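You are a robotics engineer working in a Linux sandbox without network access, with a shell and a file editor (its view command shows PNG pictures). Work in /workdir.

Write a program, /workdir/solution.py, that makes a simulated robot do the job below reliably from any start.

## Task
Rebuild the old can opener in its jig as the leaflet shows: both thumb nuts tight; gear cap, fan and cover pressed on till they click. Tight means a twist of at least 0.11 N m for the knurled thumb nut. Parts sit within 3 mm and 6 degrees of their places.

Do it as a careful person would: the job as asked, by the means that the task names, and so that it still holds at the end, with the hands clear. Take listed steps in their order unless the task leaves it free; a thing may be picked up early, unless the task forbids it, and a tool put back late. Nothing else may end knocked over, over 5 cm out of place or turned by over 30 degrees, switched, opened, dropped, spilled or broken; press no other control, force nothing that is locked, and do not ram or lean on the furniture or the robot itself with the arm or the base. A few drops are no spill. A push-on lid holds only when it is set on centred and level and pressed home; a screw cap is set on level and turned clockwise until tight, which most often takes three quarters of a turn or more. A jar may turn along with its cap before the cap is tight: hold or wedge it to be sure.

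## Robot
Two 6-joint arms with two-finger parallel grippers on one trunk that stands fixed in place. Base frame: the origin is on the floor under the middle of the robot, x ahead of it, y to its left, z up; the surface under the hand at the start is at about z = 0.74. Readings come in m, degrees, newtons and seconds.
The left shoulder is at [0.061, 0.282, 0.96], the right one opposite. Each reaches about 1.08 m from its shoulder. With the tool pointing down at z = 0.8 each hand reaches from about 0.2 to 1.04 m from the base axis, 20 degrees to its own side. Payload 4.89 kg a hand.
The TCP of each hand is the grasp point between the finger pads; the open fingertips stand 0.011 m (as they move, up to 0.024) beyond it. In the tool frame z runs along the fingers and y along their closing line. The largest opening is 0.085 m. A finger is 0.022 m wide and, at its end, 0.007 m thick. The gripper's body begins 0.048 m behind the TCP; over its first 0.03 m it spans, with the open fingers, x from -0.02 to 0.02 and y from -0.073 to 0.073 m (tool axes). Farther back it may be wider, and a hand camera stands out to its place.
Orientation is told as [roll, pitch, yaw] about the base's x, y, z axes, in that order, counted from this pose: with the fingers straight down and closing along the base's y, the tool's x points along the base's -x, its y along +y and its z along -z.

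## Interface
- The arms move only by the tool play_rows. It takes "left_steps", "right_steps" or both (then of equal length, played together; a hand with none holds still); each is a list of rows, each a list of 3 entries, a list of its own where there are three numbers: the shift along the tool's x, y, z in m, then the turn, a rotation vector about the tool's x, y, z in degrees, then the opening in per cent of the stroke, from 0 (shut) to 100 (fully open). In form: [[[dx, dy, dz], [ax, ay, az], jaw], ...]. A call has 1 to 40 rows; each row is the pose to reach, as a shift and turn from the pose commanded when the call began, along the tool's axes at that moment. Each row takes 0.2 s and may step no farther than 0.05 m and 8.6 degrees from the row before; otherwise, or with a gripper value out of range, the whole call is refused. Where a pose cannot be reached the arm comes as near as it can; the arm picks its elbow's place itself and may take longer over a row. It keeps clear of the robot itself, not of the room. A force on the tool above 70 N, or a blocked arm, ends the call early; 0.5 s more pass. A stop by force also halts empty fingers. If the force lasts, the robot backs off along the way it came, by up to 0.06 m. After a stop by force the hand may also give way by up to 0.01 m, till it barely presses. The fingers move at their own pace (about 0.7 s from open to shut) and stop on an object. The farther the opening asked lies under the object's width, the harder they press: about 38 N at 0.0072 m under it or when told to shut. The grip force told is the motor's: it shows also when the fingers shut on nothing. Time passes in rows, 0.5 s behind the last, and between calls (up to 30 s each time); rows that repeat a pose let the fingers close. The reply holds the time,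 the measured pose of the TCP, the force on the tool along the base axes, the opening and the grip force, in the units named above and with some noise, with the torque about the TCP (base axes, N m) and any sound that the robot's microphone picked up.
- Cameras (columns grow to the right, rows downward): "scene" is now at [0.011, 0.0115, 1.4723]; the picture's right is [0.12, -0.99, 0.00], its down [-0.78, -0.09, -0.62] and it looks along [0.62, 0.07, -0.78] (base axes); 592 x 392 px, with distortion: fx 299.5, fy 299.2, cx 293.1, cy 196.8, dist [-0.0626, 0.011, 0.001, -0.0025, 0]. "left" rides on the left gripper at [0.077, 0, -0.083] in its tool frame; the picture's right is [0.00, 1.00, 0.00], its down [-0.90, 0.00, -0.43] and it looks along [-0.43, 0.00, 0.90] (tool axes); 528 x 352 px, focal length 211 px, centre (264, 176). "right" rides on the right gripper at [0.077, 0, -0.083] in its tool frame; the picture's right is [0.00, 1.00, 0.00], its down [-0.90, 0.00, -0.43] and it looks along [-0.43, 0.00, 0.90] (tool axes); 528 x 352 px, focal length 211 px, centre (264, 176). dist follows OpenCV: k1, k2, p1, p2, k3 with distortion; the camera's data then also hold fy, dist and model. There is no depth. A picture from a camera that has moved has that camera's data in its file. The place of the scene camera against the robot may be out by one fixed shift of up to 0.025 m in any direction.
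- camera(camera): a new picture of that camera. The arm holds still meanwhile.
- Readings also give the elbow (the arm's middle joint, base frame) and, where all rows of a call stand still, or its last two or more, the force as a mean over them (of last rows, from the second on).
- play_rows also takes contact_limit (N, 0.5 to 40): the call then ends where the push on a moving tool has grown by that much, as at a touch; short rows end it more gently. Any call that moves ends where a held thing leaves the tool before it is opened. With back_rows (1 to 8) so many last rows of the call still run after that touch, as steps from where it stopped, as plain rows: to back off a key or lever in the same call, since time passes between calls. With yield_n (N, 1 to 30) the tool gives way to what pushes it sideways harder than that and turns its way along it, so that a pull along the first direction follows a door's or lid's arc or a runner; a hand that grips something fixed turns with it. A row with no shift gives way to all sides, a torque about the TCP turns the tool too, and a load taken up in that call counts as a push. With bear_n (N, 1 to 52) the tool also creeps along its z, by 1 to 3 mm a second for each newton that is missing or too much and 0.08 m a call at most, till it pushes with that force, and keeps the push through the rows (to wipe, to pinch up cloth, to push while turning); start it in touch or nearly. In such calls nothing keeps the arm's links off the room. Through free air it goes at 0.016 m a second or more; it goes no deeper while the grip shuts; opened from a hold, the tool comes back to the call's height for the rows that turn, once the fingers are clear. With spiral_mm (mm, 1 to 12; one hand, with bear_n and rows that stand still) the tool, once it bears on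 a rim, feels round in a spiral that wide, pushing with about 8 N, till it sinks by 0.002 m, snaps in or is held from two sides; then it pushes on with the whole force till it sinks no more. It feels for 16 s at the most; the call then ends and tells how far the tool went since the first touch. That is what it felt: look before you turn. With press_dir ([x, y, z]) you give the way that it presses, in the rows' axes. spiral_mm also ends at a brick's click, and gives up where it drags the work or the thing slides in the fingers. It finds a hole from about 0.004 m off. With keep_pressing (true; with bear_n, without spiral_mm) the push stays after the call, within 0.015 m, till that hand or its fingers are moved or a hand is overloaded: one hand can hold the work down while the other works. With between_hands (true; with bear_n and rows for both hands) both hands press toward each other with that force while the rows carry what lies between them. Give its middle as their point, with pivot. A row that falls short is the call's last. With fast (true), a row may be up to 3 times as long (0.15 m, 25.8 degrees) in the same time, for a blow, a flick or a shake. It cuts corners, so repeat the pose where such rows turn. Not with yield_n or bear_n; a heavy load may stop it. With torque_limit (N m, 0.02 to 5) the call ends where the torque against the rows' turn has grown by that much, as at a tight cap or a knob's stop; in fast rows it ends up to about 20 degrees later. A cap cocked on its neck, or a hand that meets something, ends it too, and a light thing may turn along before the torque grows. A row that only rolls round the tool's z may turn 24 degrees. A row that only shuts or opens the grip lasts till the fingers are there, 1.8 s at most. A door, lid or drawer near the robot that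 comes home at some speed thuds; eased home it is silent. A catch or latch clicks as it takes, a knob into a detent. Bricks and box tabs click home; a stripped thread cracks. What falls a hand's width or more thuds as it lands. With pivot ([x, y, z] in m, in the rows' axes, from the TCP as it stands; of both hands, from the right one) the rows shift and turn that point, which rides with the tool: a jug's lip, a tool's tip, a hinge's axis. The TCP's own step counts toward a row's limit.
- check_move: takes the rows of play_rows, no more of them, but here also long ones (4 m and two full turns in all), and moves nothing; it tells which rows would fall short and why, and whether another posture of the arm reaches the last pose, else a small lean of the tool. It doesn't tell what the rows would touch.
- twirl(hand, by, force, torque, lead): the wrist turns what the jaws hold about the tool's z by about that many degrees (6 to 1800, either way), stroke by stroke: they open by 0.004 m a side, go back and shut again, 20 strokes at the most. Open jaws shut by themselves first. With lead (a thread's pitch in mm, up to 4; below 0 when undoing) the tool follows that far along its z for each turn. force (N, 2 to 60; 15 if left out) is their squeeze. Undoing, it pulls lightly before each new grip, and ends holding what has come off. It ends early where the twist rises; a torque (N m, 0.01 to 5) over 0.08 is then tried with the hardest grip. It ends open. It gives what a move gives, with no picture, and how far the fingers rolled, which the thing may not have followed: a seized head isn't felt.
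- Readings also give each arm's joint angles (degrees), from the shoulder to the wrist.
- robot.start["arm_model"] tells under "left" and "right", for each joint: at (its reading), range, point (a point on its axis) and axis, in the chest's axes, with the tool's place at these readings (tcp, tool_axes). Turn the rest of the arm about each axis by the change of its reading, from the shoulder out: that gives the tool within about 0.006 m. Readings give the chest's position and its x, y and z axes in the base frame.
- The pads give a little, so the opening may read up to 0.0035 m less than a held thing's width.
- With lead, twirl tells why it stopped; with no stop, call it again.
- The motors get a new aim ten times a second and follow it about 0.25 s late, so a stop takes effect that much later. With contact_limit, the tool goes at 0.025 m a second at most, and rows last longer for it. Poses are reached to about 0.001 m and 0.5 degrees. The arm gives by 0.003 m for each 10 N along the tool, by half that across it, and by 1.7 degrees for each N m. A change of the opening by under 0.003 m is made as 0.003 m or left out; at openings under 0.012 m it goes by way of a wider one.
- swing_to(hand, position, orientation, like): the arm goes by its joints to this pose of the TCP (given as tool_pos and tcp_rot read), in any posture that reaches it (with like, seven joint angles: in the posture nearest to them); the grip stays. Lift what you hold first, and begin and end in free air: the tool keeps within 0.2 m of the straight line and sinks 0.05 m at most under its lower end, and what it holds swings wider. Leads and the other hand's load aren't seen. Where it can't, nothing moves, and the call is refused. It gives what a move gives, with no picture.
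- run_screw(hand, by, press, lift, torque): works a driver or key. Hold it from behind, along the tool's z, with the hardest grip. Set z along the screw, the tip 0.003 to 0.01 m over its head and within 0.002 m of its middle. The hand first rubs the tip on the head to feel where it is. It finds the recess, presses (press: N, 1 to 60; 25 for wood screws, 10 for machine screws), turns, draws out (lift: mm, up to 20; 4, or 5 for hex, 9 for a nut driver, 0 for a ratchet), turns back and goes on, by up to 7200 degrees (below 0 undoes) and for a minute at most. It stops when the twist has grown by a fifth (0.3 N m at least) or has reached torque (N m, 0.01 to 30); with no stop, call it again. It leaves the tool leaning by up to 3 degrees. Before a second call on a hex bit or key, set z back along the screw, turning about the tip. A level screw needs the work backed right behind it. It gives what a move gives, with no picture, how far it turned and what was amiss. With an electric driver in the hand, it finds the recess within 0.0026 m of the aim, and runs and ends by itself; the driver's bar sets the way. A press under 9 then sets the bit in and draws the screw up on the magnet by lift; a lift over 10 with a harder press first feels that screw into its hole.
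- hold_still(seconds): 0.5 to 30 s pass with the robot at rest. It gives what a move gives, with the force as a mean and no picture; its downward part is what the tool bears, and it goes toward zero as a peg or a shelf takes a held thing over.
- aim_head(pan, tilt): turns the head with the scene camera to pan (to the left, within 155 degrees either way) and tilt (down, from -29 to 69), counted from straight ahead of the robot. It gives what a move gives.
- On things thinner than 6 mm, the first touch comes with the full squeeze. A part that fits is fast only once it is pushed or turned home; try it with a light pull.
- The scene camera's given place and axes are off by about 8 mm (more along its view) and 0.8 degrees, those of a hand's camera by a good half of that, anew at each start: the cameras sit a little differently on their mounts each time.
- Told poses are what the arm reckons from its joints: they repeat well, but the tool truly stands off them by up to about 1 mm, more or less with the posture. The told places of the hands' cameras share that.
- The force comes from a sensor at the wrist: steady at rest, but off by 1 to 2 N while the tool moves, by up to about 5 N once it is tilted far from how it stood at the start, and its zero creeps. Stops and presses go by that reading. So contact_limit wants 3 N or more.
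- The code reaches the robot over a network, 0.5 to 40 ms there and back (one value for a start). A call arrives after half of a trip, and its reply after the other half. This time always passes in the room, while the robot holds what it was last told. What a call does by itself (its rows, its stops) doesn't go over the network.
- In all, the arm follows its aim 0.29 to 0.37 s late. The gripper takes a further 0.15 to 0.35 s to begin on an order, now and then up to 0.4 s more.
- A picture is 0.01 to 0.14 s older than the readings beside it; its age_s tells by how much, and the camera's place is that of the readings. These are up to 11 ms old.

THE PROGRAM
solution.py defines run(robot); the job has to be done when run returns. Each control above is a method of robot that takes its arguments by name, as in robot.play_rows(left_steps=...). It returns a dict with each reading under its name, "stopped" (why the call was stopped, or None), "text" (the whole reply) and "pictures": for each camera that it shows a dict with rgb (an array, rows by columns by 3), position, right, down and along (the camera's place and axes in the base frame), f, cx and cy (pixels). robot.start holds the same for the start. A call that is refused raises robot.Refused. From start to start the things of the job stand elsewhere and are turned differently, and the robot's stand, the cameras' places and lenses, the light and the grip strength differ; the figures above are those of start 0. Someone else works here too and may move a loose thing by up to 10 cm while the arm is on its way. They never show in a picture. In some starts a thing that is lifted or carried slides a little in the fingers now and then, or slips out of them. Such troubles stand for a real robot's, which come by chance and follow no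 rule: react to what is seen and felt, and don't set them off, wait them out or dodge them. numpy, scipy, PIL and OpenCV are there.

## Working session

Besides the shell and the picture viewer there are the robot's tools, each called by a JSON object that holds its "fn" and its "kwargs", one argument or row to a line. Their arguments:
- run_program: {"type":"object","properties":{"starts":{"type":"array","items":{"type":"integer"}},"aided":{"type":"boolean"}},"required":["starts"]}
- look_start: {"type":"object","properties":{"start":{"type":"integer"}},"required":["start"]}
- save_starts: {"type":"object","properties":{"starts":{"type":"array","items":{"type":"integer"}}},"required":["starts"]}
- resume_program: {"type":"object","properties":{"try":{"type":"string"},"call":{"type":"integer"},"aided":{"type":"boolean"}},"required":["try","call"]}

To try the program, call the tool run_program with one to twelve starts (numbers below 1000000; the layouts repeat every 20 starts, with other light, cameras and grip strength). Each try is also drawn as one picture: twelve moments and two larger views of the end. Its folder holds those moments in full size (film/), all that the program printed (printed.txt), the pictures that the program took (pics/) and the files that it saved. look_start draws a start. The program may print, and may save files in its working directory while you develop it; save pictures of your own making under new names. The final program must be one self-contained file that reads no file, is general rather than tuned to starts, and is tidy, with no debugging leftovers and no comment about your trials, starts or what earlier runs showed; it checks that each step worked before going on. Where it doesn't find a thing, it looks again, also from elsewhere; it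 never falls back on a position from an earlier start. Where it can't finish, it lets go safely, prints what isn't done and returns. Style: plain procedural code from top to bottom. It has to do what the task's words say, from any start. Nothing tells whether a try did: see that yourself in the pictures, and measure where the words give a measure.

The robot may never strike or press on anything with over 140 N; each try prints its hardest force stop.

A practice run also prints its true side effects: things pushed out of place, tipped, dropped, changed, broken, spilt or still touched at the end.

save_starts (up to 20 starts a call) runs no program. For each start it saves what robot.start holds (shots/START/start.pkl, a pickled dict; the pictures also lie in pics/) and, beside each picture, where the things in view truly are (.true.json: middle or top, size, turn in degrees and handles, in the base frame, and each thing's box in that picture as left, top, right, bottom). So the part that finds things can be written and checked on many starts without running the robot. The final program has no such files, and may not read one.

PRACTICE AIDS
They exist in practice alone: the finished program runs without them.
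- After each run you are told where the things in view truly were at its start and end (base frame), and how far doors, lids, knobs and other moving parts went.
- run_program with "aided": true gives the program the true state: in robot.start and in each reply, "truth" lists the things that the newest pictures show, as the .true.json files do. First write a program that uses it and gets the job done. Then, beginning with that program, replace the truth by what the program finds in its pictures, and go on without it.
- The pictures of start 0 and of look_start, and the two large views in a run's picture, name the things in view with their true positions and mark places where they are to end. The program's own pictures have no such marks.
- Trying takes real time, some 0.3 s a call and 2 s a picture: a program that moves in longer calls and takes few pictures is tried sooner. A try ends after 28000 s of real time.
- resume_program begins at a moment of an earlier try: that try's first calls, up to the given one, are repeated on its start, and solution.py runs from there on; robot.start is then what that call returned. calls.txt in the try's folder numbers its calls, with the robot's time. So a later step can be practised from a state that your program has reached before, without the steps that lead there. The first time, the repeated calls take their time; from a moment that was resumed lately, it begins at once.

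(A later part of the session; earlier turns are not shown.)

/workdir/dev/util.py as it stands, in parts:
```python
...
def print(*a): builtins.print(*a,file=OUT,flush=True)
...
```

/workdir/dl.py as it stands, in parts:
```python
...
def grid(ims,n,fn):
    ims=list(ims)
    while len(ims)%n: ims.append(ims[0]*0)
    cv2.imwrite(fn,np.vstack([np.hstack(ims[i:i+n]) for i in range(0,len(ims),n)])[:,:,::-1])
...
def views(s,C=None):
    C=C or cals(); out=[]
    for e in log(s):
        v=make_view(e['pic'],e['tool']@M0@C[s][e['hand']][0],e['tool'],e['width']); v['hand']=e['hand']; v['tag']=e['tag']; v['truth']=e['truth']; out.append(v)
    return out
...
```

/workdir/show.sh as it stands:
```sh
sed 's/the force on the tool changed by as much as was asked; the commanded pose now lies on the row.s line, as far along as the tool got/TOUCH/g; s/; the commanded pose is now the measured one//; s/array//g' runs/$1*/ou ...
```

```bash
cd /workdir; sh show.sh 018_start1 150
```

```text
== state 0 0 bush
bush score 0.94 vs truth [-0.6  -0.17  0.  ] [-0.5  -0.14 -0.1 ] 0.0
#6 down p [ 0.16  0.26 33.2 ] F [ 0.5 -0.2  0. ] w 30.0 g 0  
#7 shut p [ 0.13  0.17 33.2 ] F [ 0.5 -0.1 -0.4] w 17.6 g 29  
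#9 lifted p [ 0.18  0.04 58.4 ] F [-0.4  0.4 -1.1] w 17.6 g 28  
   held [ 0.2   0.06 33.2 ] [ 0.03 -0.16 33.2 ] [-0.1  -0.33 33.2 ]
   housing [-0.18  0.12  0.  ] 0.01 held [-0.08 -0.06  0.34] [-0.   0.2 -0. ] score 0.50 w 17.6
== state 13 0 bush
#14  sink to 14: foot [ 0.02 72.19 16.7 ] F [-0.3  0.6 -0.3] w 17.6 stopped in row 11 (left hand): TOUCH []
#15 open p [ 0.22 72.19 49.9 ] F [-0.2  0.7 -0.2] w 21.6 g 0  
   truth [(([ 0.35, 71.99, 24.  ]), [0.757, 0.772], -69.0, 0), (([116.35,  62.99,   7.  ]), [0.74, 0.755], -37.0, 0)]
== state 20 1 bush
bush score 0.95 vs truth [-0.06 -0.46  0.  ] [-0.32 -0.51 -0.16] 0.0
#25 down p [ 0.79  0.48 32.66] F [-0.3  0.1  0. ] w 30.0 g 0  
#26 shut p [ 0.73  0.56 32.66] F [-0.6 -0.2  0.3] w 17.2 g 28  
#28 lifted p [ 0.43  0.46 58.16] F [-0.3 -0.1 -0.8] w 17.2 g 28  
   held [-0.89 -0.64 32.65] [-0.66 -0.01 32.66] [-0.84 -0.03 32.66]
   housing [ 0.02 -0.43  0.  ] 0.09 held [ 0.27 -0.23  0.38] [ 0.   -0.84 -0.  ] score 0.28 w 17.2
== state 32 1 bush
#33  sink to 14: foot [ 0.03  0.14 16.95] F [-0.3  0.1  1.3] w 17.2 stopped in row 11 (left hand): TOUCH []
#34 open p [-0.85  0.1  49.6 ] F [-0.5  0.2  1. ] w 21.6 g 0  
   truth [(([ 0.35, 72.2 , 24.  ]), [0.757, 0.772], -69.0, 0), (([ 0.35,  0.2 , 24.  ]), [0.757, 0.772], 104.0, 0)]
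== state 39 2 shaft
shaft score 0.63 vs truth [-0.59 -0.53  0.  ] [-0.53 -0.49 -0.31] 0.0
#44 down p [ 0.34 -0.08 48.61] F [ 0.1  0.  -0.2] w 20.4 g 0  
#45 shut p [ 0.34 -0.08 48.61] F [-0.2  0.1  0.2] w 8.0 g 34  
#47 lifted p [ 0.44 -0.05 73.61] F [-0.1 -0.5 -0.6] w 8.0 g 34  
   held [-0.3   0.18 48.61] [-0.09  0.11 48.61] [-0.69  0.61 48.61]
   housing [-0.02 -0.    0.  ] 0.06 held [0.34 0.27 0.13] [ 0.   -0.88 -0.  ] score 0.31 w 8.0
== state 52 2 shaft
#53  sink to 13: foot [-0.7  71.22 15.89] F [-0.6 -0.4  0.8] w 8.0 stopped in row 16 (left hand): TOUCH []
#54 open p [-0.83 71.3  64.5 ] F [-0.7 -0.2 -0.1] w 11.6 g 0  
   truth [(([-0.46, 71.1 , 38.  ]), [0.756, 0.8], -135.0, 0)]
== state 59 3 pin
pin score 0.81 vs truth [ 1.57 -0.09  0.  ] [-0.07 -0.25 -0.05] 0.0
#64 down p [-0.5   0.15 48.65] F [-0.9 -0.6 -0.2] w 18.4 g 0  
#65 shut p [-0.5   0.15 48.65] F [-1.  -0.5 -0.1] w 6.0 g 32  
#67 lifted p [-0.34  0.3  73.35] F [-0.2  0.2 -1.3] w 6.0 g 32  
   held [ 0.19 -0.45 48.65] [ 0.39 -0.66 48.65] [ 0.44 -0.46 48.65]
   housing [0.06 0.09 0.  ] 0.19 held [-0.53 -0.4  -0.12] [0.   1.26 0.  ] score 0.64 w 6.0
== state 71 3 pin
#72  sink to 13: foot [ 0.37 32.78 15.85] F [-0.9  0.8  0.3] w 6.0 stopped in row 15 (left hand): TOUCH []
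#73 open p [ 0.39 32.68 64.5 ] F [-1.   0.4 -0.2] w 10.0 g 0  
   truth [(([ 0.35, 33.18, 39.  ]), [0.756, 0.802], -105.0, 0)]
== state 78 4 gear
gear score 0.87 vs truth [-0.09 -0.44  0.  ] [-0.2  -0.41  0.73] 0.0
#83 down p [-0.19  0.67 33.87] F [-0.7  0.2  0.6] w 26.8 g 0  
#84 shut p [-0.19  0.67 33.97] F [-0.4 -0.2  0.3] w 16.0 g 32  
#86 lifted p [-0.48  0.32 58.87] F [-0.4 -0.3 -1.4] w 16.0 g 32  
   held [-0.03  0.69 33.97] [ 0.04  0.06 33.97] [ 0.04  0.05 33.97]
   housing [-0.23  0.06  0.  ] -0.02 held [0.18 0.17 0.1 ] [ 0.   -0.35  0.  ] score 0.49 w 16.0
== state 91 4 gear
#92  sink to 29: foot [ 0.62 72.14 32.73] F [-0.9 -0.8  0.7] w 16.0 stopped in row 17 (left hand): TOUCH []
#93 open p [ 0.53 72.2  66.7 ] F [-0.7 -0.7  0.3] w 18.8 g 0  
   truth [(([ 1.48, 72.2 , 41.  ]), [0.772, 0.79], 156.0, 0)]
== state 98 5 cap
cap score 0.77 vs truth [ 0.15 -0.83  0.  ] [ 0.24 -0.81 -0.73] 0.0
#103 down p [ 0.12 -0.53 26.33] F [-0.3  0.  -0.4] w 28.0 g 0  
#104 shut p [ 0.12 -0.53 26.43] F [-1.   0.2  0.1] w 16.0 g 30  
#106 lifted p [ 0.47 -0.74 51.33] F [-0.5 -0.7 -0.7] w 16.0 g 29  
   held [ 0.55  0.25 26.42] [ 0.36 -0.12 26.42] [ 0.35 -0.01 26.42]
   housing [-0.24 -0.18  0.  ] 0.05 held [-0.51 -0.19 -0.05] [-0.   -0.13  0.  ] score 0.60 w 16.0
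== state 111 5 cap
#112  sink to 52.3: foot [ 0.13 72.15 54.68] F [-0.2 -0.6  1.6] w 16.0 stopped in row 11 (left hand): TOUCH []
  press 10 [] [ 1.42 71.75 54.17] [-0.5  0.1  9.5]
  press 20 ['heard: snap'] [ 2.31 71.81 52.77] [-0.5 -0.3 19.8]
#115 open p [ 2.68 71.8  79.6 ] F [-0.2  0.2  0.3] w 20.0 g 0  
   truth [(([ 2.48, 71.9 , 59.  ]), [0.794, 0.805], 45.0, 3)]
== state 120 6 idler
idler score 0.88 vs truth [-0.25 -0.47  0.  ] [-0.39 -0.5   0.47] 0.0
#125 down p [ 0.29 -0.34 42.83] F [-0.5 -0.6  0.4] w 26.0 g 0  
#126 shut p [ 0.29 -0.34 42.93] F [-0.7  0.1  0.4] w 14.4 g 31  
#128 lifted p [ 0.22 -0.46 67.83] F [-0.4  0.4 -1.1] w 14.4 g 32  
   held [ 0.27  0.4  42.93] [ 0.61  0.18 42.93] [ 0.43  0.16 42.93]
   housing [-0.12 -0.21  0.  ] 0.21 held [ 0.19 -0.15  0.39] [ 0.   -0.38 -0.  ] score 0.77 w 14.4
== state 132 6 idler
#133  sink to 28.7: foot [-0.1  33.47 31.87] F [-0.3 -1.   1.2] w 14.4 stopped in row 20 (left hand): TOUCH []
#134 open p [ 0.01 33.47 74.8 ] F [-0.6 -0.6  0.1] w 17.6 g 0  
   truth [(([ 0.47, 33.07, 44.  ]), [0.771, 0.797], -15.0, 0)]
== state 139 7 rotor
rotor score 0.66 vs truth [-0.45 -0.15  0.  ] [-0.02 -0.29 -1.55] 0.0
#144 down p [-0.04  0.92 84.25] F [-0.6  0.4 -0.2] w 19.6 g 0  
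#145 shut p [-0.09  0.84 84.35] F [-0.1  0.3  0.4] w 8.0 g 34  
#147 lifted p [  0.02   1.23 109.55] F [-0.3  0.1 -1.9] w 8.0 g 34  
   held [-0.04 -0.69 84.35] [-0.18 -0.39 84.35] [-0.25 -0.29 84.35]
   housing [-0.21  0.07  0.  ] 0.1 held [-0.13  0.13 -0.3 ] [ 0.  -0.3 -0. ] score 0.48 w 8.0
== state 152 7 rotor
#153  sink to 13: foot [-0.21 -0.18 14.65] F [0.2 0.  0.5] w 8.0 stopped in row 17 (left hand): TOUCH []
#154 open p [-0.11 -0.18 99.  ] F [ 0.3 -0.2  0. ] w 12.0 g 0  
   truth [(([-0.61,  0.02, 58.  ]), [0.756, 0.84], 29.0, 0)]
== state 159 8 spacer
spacer score 0.87 vs truth [-1.34  0.08  0.  ] [-1.25  0.09 -0.26] 0.0
#165 down p [ 0.65 -0.33 35.36] F [-0.1  0.8  0.3] w 24.0 g 0  
#166 shut p [ 0.65 -0.33 35.36] F [0.1 0.9 0.4] w 11.6 g 30  
#168 lifted p [ 0.71 -0.25 60.86] F [-0.3  0.5 -0.3] w 11.6 g 29  
   held [ 0.03 -0.71 35.36] [-0.37 -0.62 35.37] [-0.52 -0.63 35.37]
   housing [-0.03  0.12  0.  ] -0.06 held [-0.26 -0.26 -0.08] [0.   0.93 0.  ] score 0.61 w 11.6
== state 172 8 spacer
#173  sink to 41: foot [29.96 -0.33 41.04] F [-0.1  0.4  0.2] w 11.6  []
#174 open p [30.08 -0.26 76.4 ] F [0.3 0.5 0.2] w 16.0 g 0  
   truth [(([30.98,  0.12, 44.  ]), [0.774, 0.794], 137.0, 0), (([  56.98, -397.88,   10.  ]), [0.74, 0.76], -63.0, 0)]
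== state 179 9 spacer
spacer score 0.91 vs truth [-0.8   0.29  0.  ] [-0.8   0.26  0.32] 0.0
#184 down p [-0.52  0.61 35.68] F [-0.5  0.8  0.4] w 24.0 g 0  
#185 shut p [-0.52  0.61 35.68] F [-0.2  0.5  0.5] w 12.0 g 28  
#187 lifted p [-0.52  0.61 60.38] F [-0.3  0.2 -1.6] w 12.0 g 29  
   held [ 0.3  -0.87 35.68] [ 0.03 -0.24 35.68] [-0.08 -0.72 35.68]
   housing [-0.25 -0.03  0.  ] 0.14 held [-0.24 -0.27 -0.02] [-0.   -0.73 -0.  ] score 0.69 w 12.0
== state 191 9 spacer
#192  sink to 41: foot [-29.66   0.09  41.72] F [-0.6  0.8 -0.1] w 12.0  []
#193 open p [-29.35   0.16  77.4 ] F [-0.6  1.2  0.1] w 16.0 g 0  
   truth [(([31.25,  0.08, 44.  ]), [0.774, 0.794], 137.0, 0), (([-28.75,   0.08,  44.  ]), [0.774, 0.794], -68.0, 0)]
== state 198 10 stator
stator score 0.77 vs truth [-0.97  0.09  0.  ] [-0.9   0.08  0.32] -0.1
#203 down p [ 8.29  0.12 17.88] F [-0.2 -0.1 -0.5] w 85.2 g 0  
#204 shut p [ 8.19  0.12 17.88] F [-0.6 -0.7  0.2] w 76.0 g 32  
#206 lifted p [ 7.89  0.11 43.18] F [ 0.1  1.6 -5.3] w 76.0 g 32  
   held [ 8.19 -0.1  17.88] [ 8.11 -0.11 17.88] [ 8.09 -0.11 17.88]
   housing [ 0.1  -0.09  0.  ] -1.22 held [-0.34  0.05  0.27] [-0.    0.31  0.06] score 0.76 w 76.0
== state 210 10 stator
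#211  sink to 51: foot [ 0.38 -0.08 54.37] F [-0.7  0.6 -2.1] w 76.0 stopped in row 22 (right hand): TOUCH []
#212 open p [ 0.38 -9.07 72.2 ] F [ 0.2  0.6 -0.3] w 80.8 g 0  
   truth [(([  0.89, -16.88,  69.  ]), [0.794, 0.824], -91.0, 0)]
== state 217 11 bridge
bridge score 0.99 vs truth [-1.12 -0.82  0.  ] [-1.19 -0.8   0.62] -0.1
#222 down p [-0.88 -0.75 15.88] F [0.1 0.7 0.1] w 85.2 g 0  
#223 shut p [-0.6  -0.6  15.88] F [ 0.6  1.  -0.5] w 76.0 g 31  
#225 lifted p [-0.48 -0.69 41.38] F [-0.2  0.7 -1.4] w 76.0 g 32  
   held [ 0.65 -0.66 15.88] [ 0.39 -0.14 15.88] [ 0.38 -0.15 15.88]
   housing [-0.49  0.46  0.  ] 0.43 held [-0.49  0.11  0.51] [-0.    1.14  0.19] score 0.89 w 76.0
== state 229 11 bridge
#230  sink to 71: foot [-0.37  0.25 74.72] F [0.5 0.6 0.7] w 76.0 stopped in row 18 (right hand): TOUCH []
#231 open p [-0.46  0.61 90.6 ] F [0.  0.6 0.3] w 80.4 g 0  
   truth [(([ 0.04,  0.41, 78.  ]), [0.814, 0.822], -90.0, 0)]
== state 236 12 nut
nut score 0.90 vs truth [-1.45 -0.15  0.  ] [-1.09  0.11 -0.45] 0.0
#241 down p [-0.23 -0.19 27.65] F [ 0.   0.6 -0.2] w 30.0 g 0  
#242 shut p [-0.23 -0.19 27.65] F [0.1 1.  0.3] w 17.6 g 28  
#244 lifted p [-0.04 -0.43 52.15] F [-0.5  0.9 -0.9] w 17.6 g 28  
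   held [ 0.03 -0.39 27.65] [-0.6   0.06 27.65] [-0.6  -0.06 27.65]
   housing [0.15 0.32 0.  ] 0.27 held [-0.6  -0.15  0.03] [ 0.   -0.15 -0.  ] score 0.62 w 17.6
== state 248 12 nut
#249  sink to 83: foot [29.85 -0.34 86.25] F [ 0.2  1.  -0.1] w 17.6 stopped in row 12 (right hand): TOUCH []
== state 0 0 bush
bush score 0.95 vs truth [ 0.02 -0.27  0.  ] [ 0.16 -0.25 -0.22] 0.0
#6 down p [ 0.24 -0.1  32.72] F [0.2 0.4 0.5] w 30.4 g 0  
#7 shut p [ 0.22 -0.19 32.62] F [0.  0.5 0.2] w 17.7 g 28  
#9 lifted p [ 0.14 -0.07 57.92] F [ 0.3  0.5 -0.7] w 17.7 g 28  
   held [ 0.14 -0.2  32.62] [ 0.   -0.3  32.62] [ 0.02 -0.26 32.62]
   housing [-0.37  0.34  0.  ] 0.08 held [-0.04  0.19  0.08] [ 0.   -0.38 -0.  ] score 0.61 w 17.7
== state 13 0 bush
#14  sink to 14: foot [-0.16 72.15 16.58] F [0.2 0.4 1. ] w 17.7 stopped in row 12 (left hand): TOUCH []
#15 open p [-0.02 71.94 49.1 ] F [0.1 0.4 0.7] w 21.6 g 0  
   truth [(([-0.83, 72.84, 24.  ]), [0.757, 0.772], 102.0, 0), (([159.17, -13.16,   7.  ]), [0.74, 0.755], -92.0, 0)]
== state 20 1 bush
bush score 0.92 vs truth [-0.75  1.47  0.  ] [-0.52  1.18 -0.87] 0.0
#26 down p [-0.53  0.21 33.17] F [ 1.  -0.7  0. ] w 29.9 g 0  
#27 shut p [-0.63  0.3  33.27] F [ 1.1 -0.7 -0.1] w 17.9 g 31  
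#29 lifted p [-0.33  0.21 57.77] F [ 0.5 -0.6 -1.5] w 17.9 g 31  
   held [ 0.32 -0.62 33.27] [-0.1  -0.52 33.27] [-0.06 -0.52 33.27]
   housing [-0.22 -0.27  0.  ] 0.11 held [-0.24 -0.04 -0.23] [-0.    0.25 -0.  ] score 0.37 w 17.9
== state 33 1 bush
#34  sink to 14: foot [ 0.35  0.28 16.23] F [-0.3 -0.3  4.1] w 17.9  []
#35 open p [ 0.67  0.12 49.5 ] F [ 0.8 -0.4  0.1] w 21.6 g 0  
   truth [(([-0.13, 72.32, 24.  ]), [0.757, 0.772], 102.0, 0), (([ 0.87, -0.68, 24.  ]), [0.757, 0.772], -91.0, 0)]
== state 40 2 shaft
shaft score 0.76 vs truth [-0.41 -0.64  0.  ] [-0.31 -0.42  0.09] 0.0
#46 down p [ 0.1   0.09 48.91] F [0.5 0.5 0.7] w 19.6 g 0  
#47 shut p [ 0.01  0.11 48.91] F [0.3 0.  0.6] w 8.0 g 35  
#49 lifted p [-0.24 -0.03 73.51] F [0.6 0.3 0. ] w 8.0 g 35  
   held [-0.17 -0.25 48.91] [-0.3   0.04 48.91] [-0.51 -0.04 48.91]
   housing [ 0.07 -0.03  0.  ] 0.08 held [-0.38 -0.09 -0.13] [ 0.   -0.45  0.  ] score 0.38 w 8.0
== state 53 2 shaft
#54  sink to 13: foot [-0.18 72.13 16.09] F [0.5 0.4 1.1] w 8.0 stopped in row 14 (left hand): TOUCH []
#55 open p [-0.44 72.04 65.  ] F [0.4 0.3 0.7] w 11.5 g 0  
   truth [(([ 0.11, 72.04, 38.  ]), [0.756, 0.8], -46.0, 0)]
== state 60 3 pin
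pin score 0.71 vs truth [ 0.5  -0.06  0.  ] [ 0.73  0.09 -1.16] 0.0
#65 down p [ 0.4  -0.44 48.56] F [0.3 0.3 0.2] w 18.4 g 0  
#66 shut p [ 0.4  -0.44 48.56] F [ 0.1 -0.2  0.7] w 6.0 g 34  
#68 lifted p [ 0.4  -0.03 73.36] F [-0.1  0.1  0.1] w 6.0 g 34  
   held [-0.33  0.4  48.56] [-0.55  0.13 48.56] [-0.66  0.03 48.56]
   housing [-0.24  0.07  0.  ] -0.03 held [-0.35  0.03  0.07] [ 0.    0.11 -0.  ] score 0.85 w 6.0
== state 74 3 pin
#75  sink to 13: foot [ 0.66 32.42 28.34] F [-0.2  0.1 -0.3] w 6.0 stopped in row 8 (left hand): TOUCH []
#76  sink to 13: foot [ 0.06 32.42 14.74] F [-0.1  0.9  3.2] w 6.0  []
#77 open p [-0.37 32.68 62.1 ] F [-0.1 -0.2  0.6] w 9.9 g 0  
   truth [(([-0.94, 33.08, 39.  ]), [0.756, 0.802], -76.0, 0)]
== state 82 4 gear
gear score 0.83 vs truth [-0.15  0.02  0.  ] [-0.18 -0.14  0.18] 0.0
#88 down p [ 0.33  0.12 34.52] F [ 0.4 -1.  -0.4] w 27.1 g 0  
#89 shut p [ 0.33  0.12 34.52] F [ 0.6 -1.1 -0.6] w 16.1 g 36  
#91 lifted p [ 0.03  0.12 59.32] F [ 0.7 -0.7 -0.9] w 16.1 g 36  
   held [-0.06 -0.22 34.52] [-0.2  -0.02 34.52] [-0.16 -0.06 34.52]
   housing [-0.58 -0.15  0.  ] 0.13 held [-0.    0.08 -0.37] [ 0.    0.14 -0.  ] score 0.51 w 16.1
== state 98 4 gear
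#99  sink to 29: foot [ 0.16 71.93 31.78] F [ 0.8 -1.   0.4] w 16.1 stopped in row 19 (right hand): TOUCH []
#100 open p [ 0.16 71.99 66.3 ] F [ 0.7 -1.   0.2] w 18.9 g 0  
   truth [(([ 0.36, 71.29, 41.  ]), [0.772, 0.79], 89.0, 0)]
== state 105 5 cap
cap score 0.74 vs truth [ 0.17 -1.56  0.  ] [ 0.41 -1.42  0.13] 0.0
#111 down p [-0.18  0.36 26.87] F [ 0.8 -0.4  1. ] w 28.1 g 0  
#112 shut p [-0.18  0.36 26.87] F [ 0.8 -0.2  1.1] w 16.1 g 32  
#114 lifted p [ 0.25 -0.19 51.87] F [0.2 0.3 0.5] w 16.1 g 32  
   held [-0.41 -0.21 26.87] [-0.66 -0.   26.88] [-0.38 -0.09 26.87]
   housing [0.12 0.14 0.  ] 0.01 held [-0.31 -0.07  0.3 ] [-0.    0.33  0.  ] score 0.65 w 16.1
== state 118 5 cap
#119  sink to 52.3: foot [ 0.59 72.06 55.03] F [ 0.8 -0.1  1.8] w 16.1 stopped in row 11 (left hand): TOUCH []
  press 10 ['heard: snap'] [ 0.64 72.11 53.93] [0.9 1.3 8.1]
#121 open p [ 0.23 72.25 80.9 ] F [ 1.2 -0.3  0.7] w 20.0 g 0  
   truth [(([-0.51, 72.25, 59.  ]), [0.794, 0.804], 61.0, 0)]
== state 126 6 idler
idler score 0.71 vs truth [ 0.14 -0.46  0.  ] [ 0.   -0.27  0.85] 0.0
#131 down p [-0.52  0.34 42.55] F [0.7 0.6 0.9] w 26.5 g 0  
#132 shut p [-0.52  0.34 42.65] F [0.8 0.4 1.1] w 14.7 g 32  
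#134 lifted p [-0.4   0.15 67.55] F [0.2 0.3 0.1] w 14.7 g 32  
   held [ 0.47 -0.47 42.65] [ 0.81 -0.15 42.65] [ 0.78 -0.1  42.65]
   housing [-0.13 -0.38  0.  ] -0.02 held [ 0.37 -0.04  0.06] [0.   0.11 0.  ] score 0.76 w 14.7
== state 138 6 idler
#139  sink to 28.7: foot [ 0.33 33.27 32.15] F [0.4 0.1 1.5] w 14.7 stopped in row 20 (left hand): TOUCH []
#140 open p [ 0.8  33.27 74.7 ] F [0.6 0.  0.6] w 17.7 g 0  
   truth [(([ 0.42, 33.47, 44.  ]), [0.771, 0.797], -97.0, 0)]
== state 145 7 rotor
rotor score 0.78 vs truth [ 0.07 -0.65  0.  ] [ 0.38 -0.61 -0.72] 0.0
#150 down p [-0.26  0.15 84.32] F [0.5 0.3 0.9] w 20.5 g 0  
#151 shut p [-0.17  0.17 84.42] F [0.3 0.2 1.2] w 8.0 g 36  
#153 lifted p [ -0.12  -0.33 109.12] F [ 0.7  0.3 -0.8] w 8.0 g 36  
   held [ 0.22 -0.4  84.42] [-0.23 -0.34 84.42] [-0.15 -0.26 84.42]
   housing [ 0.16 -0.18  0.  ] 0.04 held [-0.49  0.26 -0.1 ] [ 0.    0.74 -0.  ] score 0.47 w 8.0
== state 160 7 rotor
#161  sink to 13: foot [ 0.76 -0.5  15.18] F [ 0.6 -0.3  1.2] w 8.0 stopped in row 17 (left hand): TOUCH []
#162 open p [ 0.69 -0.65 99.6 ] F [0.7 0.2 0.9] w 11.5 g 0  
   truth [(([ 0.39, -0.44, 58.  ]), [0.756, 0.84], -107.0, 0)]
< truncated lines 234-367 >
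...n p [ 0.35 -0.04 84.91] F [-0.1 -0.3  0.2] w 20.5 g 0  
#144 shut p [ 0.35 -0.04 85.01] F [-0.2 -0.6  0.5] w 7.9 g 33  
#146 lifted p [  0.29   0.4  109.41] F [-0.2 -0.1 -1.3] w 7.9 g 32  
   held [ 0.53 -0.41 85.01] [-0.08 -0.28 85.01] [-0.11 -0.39 85.01]
   housing [ 0.22 -0.39  0.  ] 0.11 held [-0.52  0.06 -0.33] [ 0.   -0.28 -0.  ] score 0.45 w 7.9
== state 152 7 rotor
#153  sink to 13: foot [ 0.25  0.03 14.59] F [1.1 0.1 1.1] w 7.9 stopped in row 17 (left hand): TOUCH []
#154 open p [ 0.48 -0.12 99.6 ] F [0.9 0.2 0.8] w 11.9 g 0  
   truth [(([-0.52,  0.28, 58.  ]), [0.756, 0.84], 56.0, 0)]
== state 159 8 spacer
spacer score 0.87 vs truth [ 0.65 -0.59  0.  ] [ 0.85 -0.64 -0.54] 0.0
#164 down p [-0.43 -0.01 35.64] F [-0.3 -0.5  0.5] w 24.1 g 0  
#165 shut p [-0.43 -0.01 35.74] F [-0.4 -0.4  0.7] w 11.9 g 30  
#167 lifted p [-0.43 -0.01 60.34] F [-0.4 -0.4 -0.2] w 11.9 g 29  
   held [ 0.5   0.1  35.74] [ 0.37 -0.24 35.74] [ 0.3   0.47 35.74]
   housing [-0.02 -0.1   0.  ] -0.09 held [-0.2  -0.19  0.02] [0.  0.4 0. ] score 0.72 w 11.9
== state 171 8 spacer
#172  sink to 41: foot [29.97 -0.14 40.56] F [-0.3 -0.6  0.2] w 11.9  []
#173 open p [30.53 -0.3  76.3 ] F [-0.4 -0.7  0.6] w 15.8 g 0  
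   truth [(([29.73,  0.42, 44.  ]), [0.774, 0.794], -176.0, 0), (([ -99.27, -121.58,   10.  ]), [0.74, 0.76], 176.0, 0)]
== state 178 9 spacer
spacer score 0.85 vs truth [-0.07  0.56  0.  ] [ 0.06  0.62 -0.37] 0.0
#184 down p [-0.35  0.09 35.37] F [-0.7  0.1  0.1] w 23.8 g 0  
#185 shut p [-0.35  0.09 35.37] F [-0.5  0.   0.2] w 11.9 g 32  
#187 lifted p [ 0.03  0.32 60.37] F [-0.1  0.  -0.6] w 11.9 g 31  
   held [ 0.35  0.12 35.37] [ 0.21  0.49 35.37] [ 0.17 -0.43 35.37]
   housing [-0.25  0.05  0.  ] -0.08 held [-0.29 -0.26 -0.12] [-0.    0.96 -0.  ] score 0.72 w 11.9
== state 194 9 spacer
#195  sink to 41: foot [-29.28   0.53  41.43] F [-0.1 -0.3 -0.1] w 11.9  []
#196 open p [-29.18   0.71  76.8 ] F [ 0.  -0.4 -0.1] w 15.8 g 0  
   truth [(([30.62, -1.19, 44.  ]), [0.774, 0.794], -176.0, 0), (([-29.38,  -1.19,  44.  ]), [0.774, 0.794], 171.0, 0)]
== state 201 10 stator
stator score 0.82 vs truth [0.44 1.05 0.  ] [ 0.45  1.02 -0.4 ] -0.4
#206 down p [ 7.94  0.09 17.3 ] F [-0.4 -0.4  0.3] w 85.3 g 0  
#207 shut p [ 7.8   0.11 17.3 ] F [-0.3  0.3 -0.2] w 76.0 g 31  
#209 lifted p [ 7.78 -0.03 42.6 ] F [-0.6 -0.5 -4.7] w 76.0 g 31  
   held [ 7.71 -0.03 17.34] [ 7.74  0.11 17.34] [ 7.79  0.11 17.34]
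   housing [ 0.43 -0.15  0.  ] -0.18 held [-0.3  -0.06 -0.11] [-0.    0.21 -0.08] score 0.75 w 76.0
== state 213 10 stator
#214  sink to 51: foot [-0.41  0.16 53.71] F [ 0.  -0.4 -2.8] w 76.0 stopped in row 21 (right hand): TOUCH []
#215 open p [-0.47 -7.75 71.  ] F [-0.4 -0.3  0. ] w 80.6 g 0  
   truth [(([  0.2 , -17.15,  69.  ]), [0.794, 0.824], -90.0, 0)]
== state 220 11 bridge
bridge score 0.94 vs truth [-0.27  0.7   0.  ] [-0.34  0.57  0.27] -0.3
#225 down p [ 0.3   0.54 15.83] F [-0.7 -0.1  0.1] w 85.3 g 0  
#226 shut p [ 0.3   0.54 15.73] F [-0.5 -0.2  0.2] w 76.0 g 31  
#228 lifted p [ 0.27  0.64 40.93] F [-0.2 -0.3 -1.1] w 76.0 g 30  
   held [ 0.27 -0.59 15.73] [ 0.27  0.02 15.73] [ 0.23  0.01 15.73]
   housing [-0.14 -0.21  0.  ] -0.11 held [-0.43 -0.02  0.31] [-0.   -0.66 -0.03] score 0.92 w 76.0
== state 232 11 bridge
#233  sink to 71: foot [-0.16  0.28 74.47] F [ 0.1 -0.6  0.7] w 76.0 stopped in row 19 (right hand): TOUCH []
#234 open p [-0.25  0.11 90.2 ] F [ 0.  -0.7  0.1] w 80.3 g 0  
   truth [(([ 0.35, -0.29, 78.  ]), [0.814, 0.822], -90.0, 0)]
== state 239 12 nut
nut score 0.92 vs truth [0.74 0.71 0.  ] [0.81 0.79 0.21] 0.0
#244 down p [-0.09  0.5  27.39] F [-0.4 -0.3 -0.4] w 30.2 g 0  
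#245 shut p [-0.09  0.5  27.29] F [-0.5 -0.5 -0.4] w 17.6 g 26  
#247 lifted p [-0.29  0.46 51.99] F [-0.7 -0.6 -0.8] w 17.6 g 26  
   held [-0.56  0.14 27.29] [-0.52  0.25 27.29] [-0.6  -0.04 27.29]
   housing [-0.06 -0.14  0.  ] 0.01 held [-0.29  0.22  0.17] [0.  0.8 0. ] score 0.76 w 17.6
== state 251 12 nut
#252  sink to 83: foot [30.49  0.05 86.91] F [-0.3 -0.8  0.3] w 17.6 stopped in row 12 (right hand): TOUCH []
== state 0 0 bush
bush score 0.93 vs truth [ 0.49 -0.2   0.  ] [ 0.66 -0.29 -0.81] 0.0
#6 down p [-0.74  0.01 32.41] F [ 0.1 -0.3  0. ] w 29.6 g 0  
#7 shut p [-0.74  0.01 32.31] F [ 0.3 -0.4  0. ] w 17.5 g 28  
#9 lifted p [-0.64 -0.03 57.21] F [ 0.4 -0.7 -0.6] w 17.5 g 28  
   held [-0.64 -0.23 32.31] [-0.39 -0.19 32.31] [-0.38 -0.17 32.31]
   housing [-0.51  0.41  0.  ] 0.02 held [-0.12 -0.09  0.28] [-0.   -0.75  0.  ] score 0.59 w 17.5
== state 13 0 bush
#14  sink to 14: foot [ 0.06 71.92 22.19] F [ 0.4 -0.5  0.6] w 17.5 stopped in row 7 (left hand): TOUCH []
#15  sink to 14: foot [-0.14 71.72 16.29] F [-0.2 -0.6  1.4] w 17.5 stopped in row 8 (left hand): TOUCH []
#16 open p [-0.78 71.83 48.6 ] F [-0.5 -0.2  1.1] w 21.5 g 0  
   truth [(([-0.47, 71.73, 24.  ]), [0.757, 0.772], -17.0, 0), (([-139.47,  344.73,    7.  ]), [0.74, 0.755], 168.0, 0)]
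== state 21 1 bush
bush score 0.96 vs truth [-0.45 -0.26  0.  ] [-0.26 -0.17 -0.39] 0.0
#26 down p [-0.1  -0.29 32.59] F [ 0.7 -0.8  0.2] w 30.0 g 0  
#27 shut p [-0.   -0.27 32.59] F [ 0.6 -0.7  0.6] w 17.5 g 26  
#29 lifted p [ 0.08 -0.15 57.59] F [-0.3 -1.1  0. ] w 17.5 g 26  
   held [ 0.06 -0.49 32.59] [ 0.04  0.09 32.59] [ 0.05 -0.03 32.59]
#32 STOP in travel p [487.4 350.5 897.9] F [ 0.2 -0.1  0.3] w 8.2 g 0 stopped in row 5 (left hand): the held thing left the tool {'stopped in row 5 (l
['clock: 45.4', 'left_moment: [0.01, 0.04, 0.0]', 'stopped in row 5 (left hand): the held thing left the tool']
== state 32 1 bush
LOST on way
[{'name': 'bronze bush', 'centre': [0.609, 0.122, 0.764], 'size': [0.018, 0.018, 0.015], 'yaw': -17.0, 'tilt': 0, 'foot_top_z': [0.757, 0.772]}, {'nam
== state 0 0 bush
bush score 0.93 vs truth [-0.3  -0.73  0.  ] [-0.05 -0.76 -0.67] 0.0
#6 down p [ 0.39  0.16 32.27] F [ 0.5 -0.5  0.1] w 30.0 g 0  
#7 shut p [ 0.39  0.16 32.37] F [ 0.5 -0.4  0.6] w 18.1 g 25  
#9 lifted p [ 0.34  0.43 57.57] F [-0.1 -0.2 -0.9] w 18.1 g 25  
   held [ 0.35  0.24 32.37] [ 0.3  -0.22 32.37] [ 0.24 -0.26 32.37]
   housing [-0.21  0.23  0.  ] 0.05 held [-0.28  0.03  0.22] [ 0.   -0.46  0.  ] score 0.61 w 18.1
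== state 13 0 bush
#14  sink to 14: foot [-0.2  72.11 16.13] F [ 0.5 -0.1  1.4] w 18.1 stopped in row 12 (left hand): TOUCH []
#15 open p [ 0.15 72.11 48.5 ] F [ 0.5 -0.1  1.1] w 21.9 g 0  
   truth [(([-0.68, 71.81, 24.  ]), [0.757, 0.772], -55.0, 0), (([-110.68,   47.81,    7.  ]), [0.74, 0.755], -119.0, 0)]
== state 20 1 bush
bush score 0.90 vs truth [0.05 0.39 0.  ] [ 0.23  0.31 -0.76] 0.0
#25 down p [-0.22  0.42 33.16] F [ 0.2 -0.6  0.6] w 30.0 g 0  
#26 shut p [-0.25  0.06 33.06] F [ 0.  -0.2  0.8] w 18.1 g 27  
#28 lifted p [-0.12  0.24 57.46] F [ 0.  -0.2  0. ] w 18.1 g 27  
   held [ 0.35 -0.42 33.06] [ 0.07 -0.12 33.06] [-0.03 -0.54 33.06]
   housing [-0.34 -0.14  0.  ] 0.04 held [-0.2  -0.12 -0.06] [-0.   -0.12 -0.  ] score 0.45 w 18.1
== state 32 1 bush
#33  sink to 14: foot [ 0.21 -0.05 16.14] F [-0.3 -0.2  0.9] w 18.1 stopped in row 12 (left hand): TOUCH []
#34 open p [ 0.39  0.01 49.2 ] F [-0.1 -0.2  0.4] w 21.9 g 0  
   truth [(([-0.31, 71.91, 24.  ]), [0.757, 0.772], -55.0, 0), (([-0.31, -0.09, 24.  ]), [0.757, 0.772], -119.0, 0)]
== state 39 2 shaft
shaft score 0.81 vs truth [ 0.1  -0.71  0.  ] [0.1  0.13 0.19] 0.0
#44 down p [-0.   -0.31 47.91] F [ 0.5 -0.1  0.6] w 19.7 g 0  
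#45 shut p [-0.11 -0.39 47.91] F [0.5 0.  0.6] w 8.1 g 29  
#47 lifted p [ 0.11 -0.22 73.01] F [-0.4 -0.2 -0.3] w 8.1 g 29  
   held [-0.3   0.22 47.91] [-0.01  0.58 47.91] [-0.4   0.87 47.91]
   housing [-0.13  0.09  0.  ] -0.13 held [0.08 0.03 0.11] [-0.   -0.07  0.  ] score 0.46 w 8.1
== state 51 2 shaft
#52  sink to 13: foot [-0.25 72.42 16.19] F [-0.3 -0.3  0.9] w 8.1 stopped in row 17 (left hand): TOUCH []
#53 open p [-0.46 72.17 64.1 ] F [-0.7 -0.5  0.1] w 11.6 g 0  
   truth [(([-0.34, 72.87, 38.  ]), [0.756, 0.8], -53.0, 0)]
== state 58 3 pin
pin score 0.81 vs truth [-0.11 -0.29  0.  ] [ 0.03 -0.27 -0.59] 0.0
#63 down p [-0.1  -0.32 48.79] F [ 0.3 -0.3  0.6] w 18.4 g 0  
#64 shut p [-0.2  -0.31 48.79] F [ 0.3 -0.1  0.8] w 5.9 g 28  
#66 lifted p [-0.01 -0.33 73.19] F [ 0.3  0.2 -0.2] w 5.9 g 27  
   held [-0.33  0.17 48.79] [-0.25  0.16 48.79] [-0.27  0.25 48.79]
   housing [0.02 0.07 0.  ] 0.17 held [-0.22  0.01  0.19] [0.   0.14 0.  ] score 0.75 w 5.9
== state 70 3 pin
#71  sink to 13: foot [ 0.42 32.79 15.31] F [ 0.6 -0.6  1.8] w 5.9 stopped in row 16 (left hand): TOUCH []
#72 open p [ 0.17 32.71 64.1 ] F [ 0.4 -0.3  0.9] w 10.0 g 0  
   truth [(([-0.56, 32.81, 39.  ]), [0.756, 0.802], -84.0, 0)]
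== state 77 4 gear
gear score 0.84 vs truth [-0.39  0.1   0.  ] [-0.45  0.02  0.42] 0.0
#82 down p [ 0.12  0.06 34.08] F [ 0.3 -0.4  1.5] w 27.3 g 0  
#83 shut p [ 0.02  0.05 34.18] F [ 0.3 -0.4  1.5] w 15.7 g 28  
#85 lifted p [ 0.19  0.46 59.18] F [ 0.4 -0.2  0.3] w 15.7 g 29  
   held [ 0.08 -0.01 34.18] [-0.1  -0.03 34.18] [-0.02 -0.02 34.18]
   housing [-0.06 -0.13  0.  ] -0.09 held [ 0.75 -0.33 -0.58] [ 0.   -0.48  0.  ] score 0.49 w 15.7
== state 90 4 gear
#91  sink to 29: foot [ 0.15 71.74 32.42] F [ 0.  -0.9  1.2] w 15.7 stopped in row 18 (left hand): TOUCH []
#92 open p [ 0.05 71.86 66.6 ] F [ 0.  -0.8  0.6] w 18.9 g 0  
   truth [(([ 0.44, 71.06, 41.  ]), [0.772, 0.79], -134.0, 0)]
== state 97 5 cap
cap score 0.79 vs truth [ 0.04 -0.17  0.  ] [ 1.21 -0.27 -0.07] 0.0
#103 down p [ 0.16 -0.3  26.67] F [ 0.7  0.5 -0.2] w 28.1 g 0  
#104 shut p [ 0.16 -0.3  26.67] F [ 0.7  0.6 -0.5] w 15.7 g 26  
#106 lifted p [ 0.47 -0.26 51.27] F [-0.4  0.  -1.2] w 15.7 g 26  
   held [-0.16 -0.32 26.67] [ 0.01 -0.31 26.67] [ 0.11 -0.3  26.67]
   housing [-0.29  0.16  0.  ] 0.07 held [ 0.21 -0.38  0.32] [ 0.    0.21 -0.  ] score 0.72 w 15.7
== state 110 5 cap
#111  sink to 52.3: foot [ 0.06 72.5  55.53] F [0.1 0.2 0.7] w 15.7 stopped in row 11 (right hand): TOUCH []
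  press 10 ['heard: snap'] [ 0.85 72.8  54.03] [-0.2 -0.7  9.3]
#113 open p [ 0.55 72.61 80.9 ] F [ 0.6  0.1 -0.3] w 20.0 g 0  
   truth [(([-0.98, 73.31, 59.  ]), [0.794, 0.804], -170.0, 0)]
== state 118 6 idler
idler score 0.80 vs truth [-0.04 -0.5   0.  ] [-0.18 -0.59  0.62] 0.0
#124 down p [ 0.2   0.06 42.58] F [-0.1 -0.7  1.4] w 25.9 g 0  
#125 shut p [ 0.2   0.06 42.58] F [ 0.1 -0.5  1.4] w 14.9 g 28  
#127 lifted p [ 0.05  0.19 67.88] F [ 0.6 -0.4 -0.9] w 14.9 g 28  
   held [ 0.18  0.34 42.58] [ 0.38 -0.01 42.58] [ 0.39 -0.01 42.58]
   housing [ 0.28 -0.01  0.  ] 0.11 held [0.03 0.03 0.1 ] [ 0.   -0.25 -0.  ] score 0.76 w 14.9
== state 131 6 idler
#132  sink to 28.7: foot [ 0.14 32.86 32.12] F [ 0.3 -0.4  1.2] w 14.9 stopped in row 20 (left hand): TOUCH []
#133 open p [ 0.39 32.87 74.7 ] F [ 0.  -0.4  0.7] w 17.5 g 0  
   truth [(([ 0.34, 32.87, 44.  ]), [0.771, 0.797], -49.0, 0)]
== state 138 7 rotor
rotor score 0.74 vs truth [-0.42 -0.62  0.  ] [-0.2  -0.66 -0.79] 0.0
#143 down p [-0.39  0.46 84.79] F [ 0.5 -0.2  0.7] w 20.0 g 0  
#144 shut p [-0.29  0.43 84.79] F [ 0.3 -0.2  0.6] w 8.1 g 29  
#146 lifted p [  0.11   0.01 109.79] F [ 0.1 -0.5 -0.9] w 8.1 g 28  
   held [ 0.4   0.33 84.79] [ 0.31  0.18 84.79] [ 0.2   0.11 84.79]
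   housing [-0.32 -0.38  0.  ] 0.14 held [-0.43  0.24 -0.38] [ 0.    0.53 -0.  ] score 0.55 w 8.1
== state 150 7 rotor
#151  sink to 13: foot [-0.37 -0.37 15.31] F [ 0.5 -0.7  0.7] w 8.1 stopped in row 18 (left hand): TOUCH []
#152 open p [  0.03  -0.22 100.1 ] F [ 0.5 -0.7  0.5] w 11.9 g 0  
   truth [(([-0.67,  0.18, 58.  ]), [0.756, 0.84], -164.0, 0)]
== state 157 8 spacer
spacer score 0.88 vs truth [ 1.08 -0.93  0.  ] [ 1.07 -0.63  0.08] 0.0
#163 down p [ 0.04  0.07 34.72] F [ 0.5  0.2 -0.1] w 24.0 g 0  
#164 shut p [ 0.1  -0.01 35.02] F [0.5 0.  0.9] w 11.9 g 26  
#166 lifted p [ 0.36 -0.19 59.92] F [-0.4  0.1 -0.9] w 11.9 g 26  
   held [-0.13  0.32 35.02] [-0.48  0.38 35.02] [-0.38  0.63 35.02]
   housing [0.11 0.22 0.  ] 0.02 held [-0.27  0.23 -0.13] [ 0.    0.74 -0.  ] score 0.74 w 11.9
== state 170 8 spacer
#171  sink to 41: foot [30.26  0.01 40.98] F [ 0.1  0.  -0.5] w 11.9  []
#172 open p [30.13  0.01 76.  ] F [ 0.1  0.1 -0.4] w 15.9 g 0  
   truth [(([29.03,  0.06, 44.  ]), [0.774, 0.794], -136.0, 0)]
== state 177 9 spacer
spacer score 0.88 vs truth [ 1.32 -1.4   0.  ] [ 1.46 -0.98 -0.41] 0.0
#182 down p [ 0.03  0.38 35.21] F [ 0.  -0.1  0.1] w 23.5 g 0  
#183 shut p [ 0.03  0.38 35.11] F [ 0.2 -0.1  0.2] w 11.9 g 27  
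#185 lifted p [-0.43 -0.19 59.91] F [ 0.   0.2 -2. ] w 11.9 g 27  
   held [-0.3   0.12 35.11] [-0.96 -0.12 35.11] [-1.34  0.31 35.11]
   housing [-0.13  0.03  0.  ] 0.02 held [-0.47  0.67 -0.29] [ 0.   -0.42  0.  ] score 0.70 w 11.9
== state 189 9 spacer
#190  sink to 41: foot [-30.02   0.42  40.89] F [ 0.6  0.2 -0.3] w 11.9  []
#191 open p [-30.19   0.42  76.  ] F [ 0.5  0.4 -0.3] w 15.9 g 0  
   truth [(([29.11,  0.35, 44.  ]), [0.774, 0.794], -136.0, 0), (([-31.89,   0.35,  44.  ]), [0.774, 0.794], 106.0, 0)]
== state 196 10 stator
stator score 0.78 vs truth [ 0.88 -0.94  0.  ] [ 1.06 -0.95  0.15] -0.4
#201 down p [ 8.03  0.27 17.05] F [-0.2  0.1  0.1] w 85.3 g 0  
#202 shut p [ 8.17  0.41 17.05] F [-0.8 -0.2 -0.7] w 75.9 g 27  
#204 lifted p [ 7.88  0.27 42.75] F [-0.3  0.1 -5. ] w 75.9 g 27  
   held [-8.14  0.48 17.06] [-8.25 -0.12 17.07] [-8.13 -0.05 17.07]
   housing [-0.34  0.39  0.  ] 0.21 held [ 0.47  0.07 -0.13] [-0.   -0.44 -0.01] score 0.71 w 75.9
== state 209 10 stator
#210  sink to 51: foot [-0.3   0.05 54.13] F [-0.1  0.8 -2.8] w 75.9 stopped in row 21 (right hand): TOUCH []
#211 open p [-0.39 -8.08 71.3 ] F [0.4 0.7 0.2] w 79.9 g 0  
   truth [(([ -1.47, -17.98,  69.  ]), [0.794, 0.824], -90.0, 0)]
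== state 216 11 bridge
bridge score 0.98 vs truth [ 1.54 -0.64  0.  ] [ 1.27 -0.58  0.98] 0.2
#221 down p [-0.11 -0.75 15.62] F [ 0.   0.  -0.4] w 84.8 g 0  
#222 shut p [-0.11 -0.75 15.62] F [-0.3  0.5 -0.4] w 75.9 g 28  
#224 lifted p [ 0.02 -0.5  40.42] F [ 0.3  0.3 -0.8] w 75.9 g 28  
   held [ 0.   -0.72 15.63] [ 0.2  -0.1  15.63] [ 0.16 -0.1  15.63]
   housing [-0.07  0.1   0.  ] 0.17 held [-0.41  0.06  0.51] [-0.    1.13  0.15] score 0.85 w 75.9
== state 228 11 bridge
#229  sink to 71: foot [ 0.17  0.43 75.08] F [0.7 0.  0.5] w 75.9 stopped in row 18 (right hand): TOUCH []
#230 open p [-0.01  0.69 90.7 ] F [ 0.6  0.  -0.3] w 80.5 g 0  
   truth [(([-1.41,  0.19, 78.  ]), [0.814, 0.822], -90.0, 0)]
== state 235 12 nut
nut score 0.91 vs truth [ 0.95 -0.47  0.  ] [ 0.97 -0.3   0.39] 0.0
#240 down p [-0.03  0.24 27.21] F [ 0.2  0.6 -0.3] w 29.7 g 0  
#241 shut p [ 0.11  0.21 27.21] F [ 0.   0.6 -0.3] w 17.5 g 26  
#243 lifted p [ 0.26 -0.05 52.11] F [ 0.3  0.3 -1.3] w 17.5 g 27  
   held [ 0.18  0.12 27.21] [-0.12 -0.01 27.21] [-0.25 -0.02 27.21]
   housing [-0.09 -0.03  0.  ] -0.12 held [-0.57 -0.12 -0.19] [ 0.   -0.11 -0.  ] score 0.72 w 17.5
== state 247 12 nut
#248  sink to 83: foot [29.89 -0.04 87.09] F [-0.4 -0.2 -1.5] w 17.5 stopped in row 12 (right hand): TOUCH []
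```

```bash
cd /workdir; sed -i 's#runs/$1\*/out.txt#runs/$1/out.txt#' show.sh; grep -H -E "MOVED|SPIRAL|JAMMED|LOST|STOP" runs/018_*/out.txt | cut -c1-150; grep -h "press" runs/018_*/out.txt | cut -c1-100; echo; python3 - <<'E'
import glob,re,numpy as np
for f in sorted(glob.glob('runs/018_*/out.txt')):
    for l in open(f):
        m=re.search(r'housing \[(.*?)\] (\S+) held \[(.*?)\] \[(.*?)\] score (\S+)',l)
        if l.startswith('=='): cur=l.strip()
        if m:
            a,b,c=(np.array(m.group(i).split(),float) for i in (1,3,4))
            if abs(b).max()>.9 or abs(c).max()>1.6 or float(m.group(5))<.3: print(f[5:17],cur,l.strip())
E
python3 - <<'E'
from dl import *
ims=[]
for s in (1,5,7,12):
    V=[v for v in views(s) if v['tag']=='survey']
    ims+=[V[i]['rgb'][::-1,::-1] for i in (9,8,3,2)]
grid(ims,4,'v/a.png')
E
```

```text
runs/018_start16/out.txt:#32 STOP in travel p [487.4 350.5 897.9] F [ 0.2 -0.1  0.3] w 8.2 g 0 stopped in row 5 (left hand): the held thing left the t
runs/018_start16/out.txt:LOST on way
runs/018_start3/out.txt:  SPIRAL ['the right tool went since the first touch: [-0.0015, -0.0013, -0.0001]', 'stopped in row 3 (right hand): it sank an
runs/018_start4/out.txt:#70 STOP in travel p [659.3  57.3 913.7] F [0.3 0.2 0.2] w 0.0 g 33 stopped in row 9 (left hand): the held thing left the tool
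runs/018_start4/out.txt:LOST on way
  press 10 [] [ 1.42 71.75 54.17] [-0.5  0.1  9.5]
  press 20 ['heard: snap'] [ 2.31 71.81 52.77] [-0.5 -0.3 19.8]
  press 10 ['heard: snap'] [ 0.64 72.11 53.93] [0.9 1.3 8.1]
  press 10 ['heard: snap'] [ 0.54 71.83 53.56] [-1.3 -0.4  8.1]
  press 10 ['heard: snap'] [ 0.85 72.8  54.03] [-0.2 -0.7  9.3]
  press 10 ['heard: snap'] [ 0.51 72.17 53.62] [0.4 0.1 8.6]
  press 10 ['heard: snap'] [ 1.01 71.92 53.82] [ 0.2  0.9 10.7]

018_start1/o == state 20 1 bush housing [ 0.02 -0.43  0.  ] 0.09 held [ 0.27 -0.23  0.38] [ 0.   -0.84 -0.  ] score 0.28 w 17.2
```

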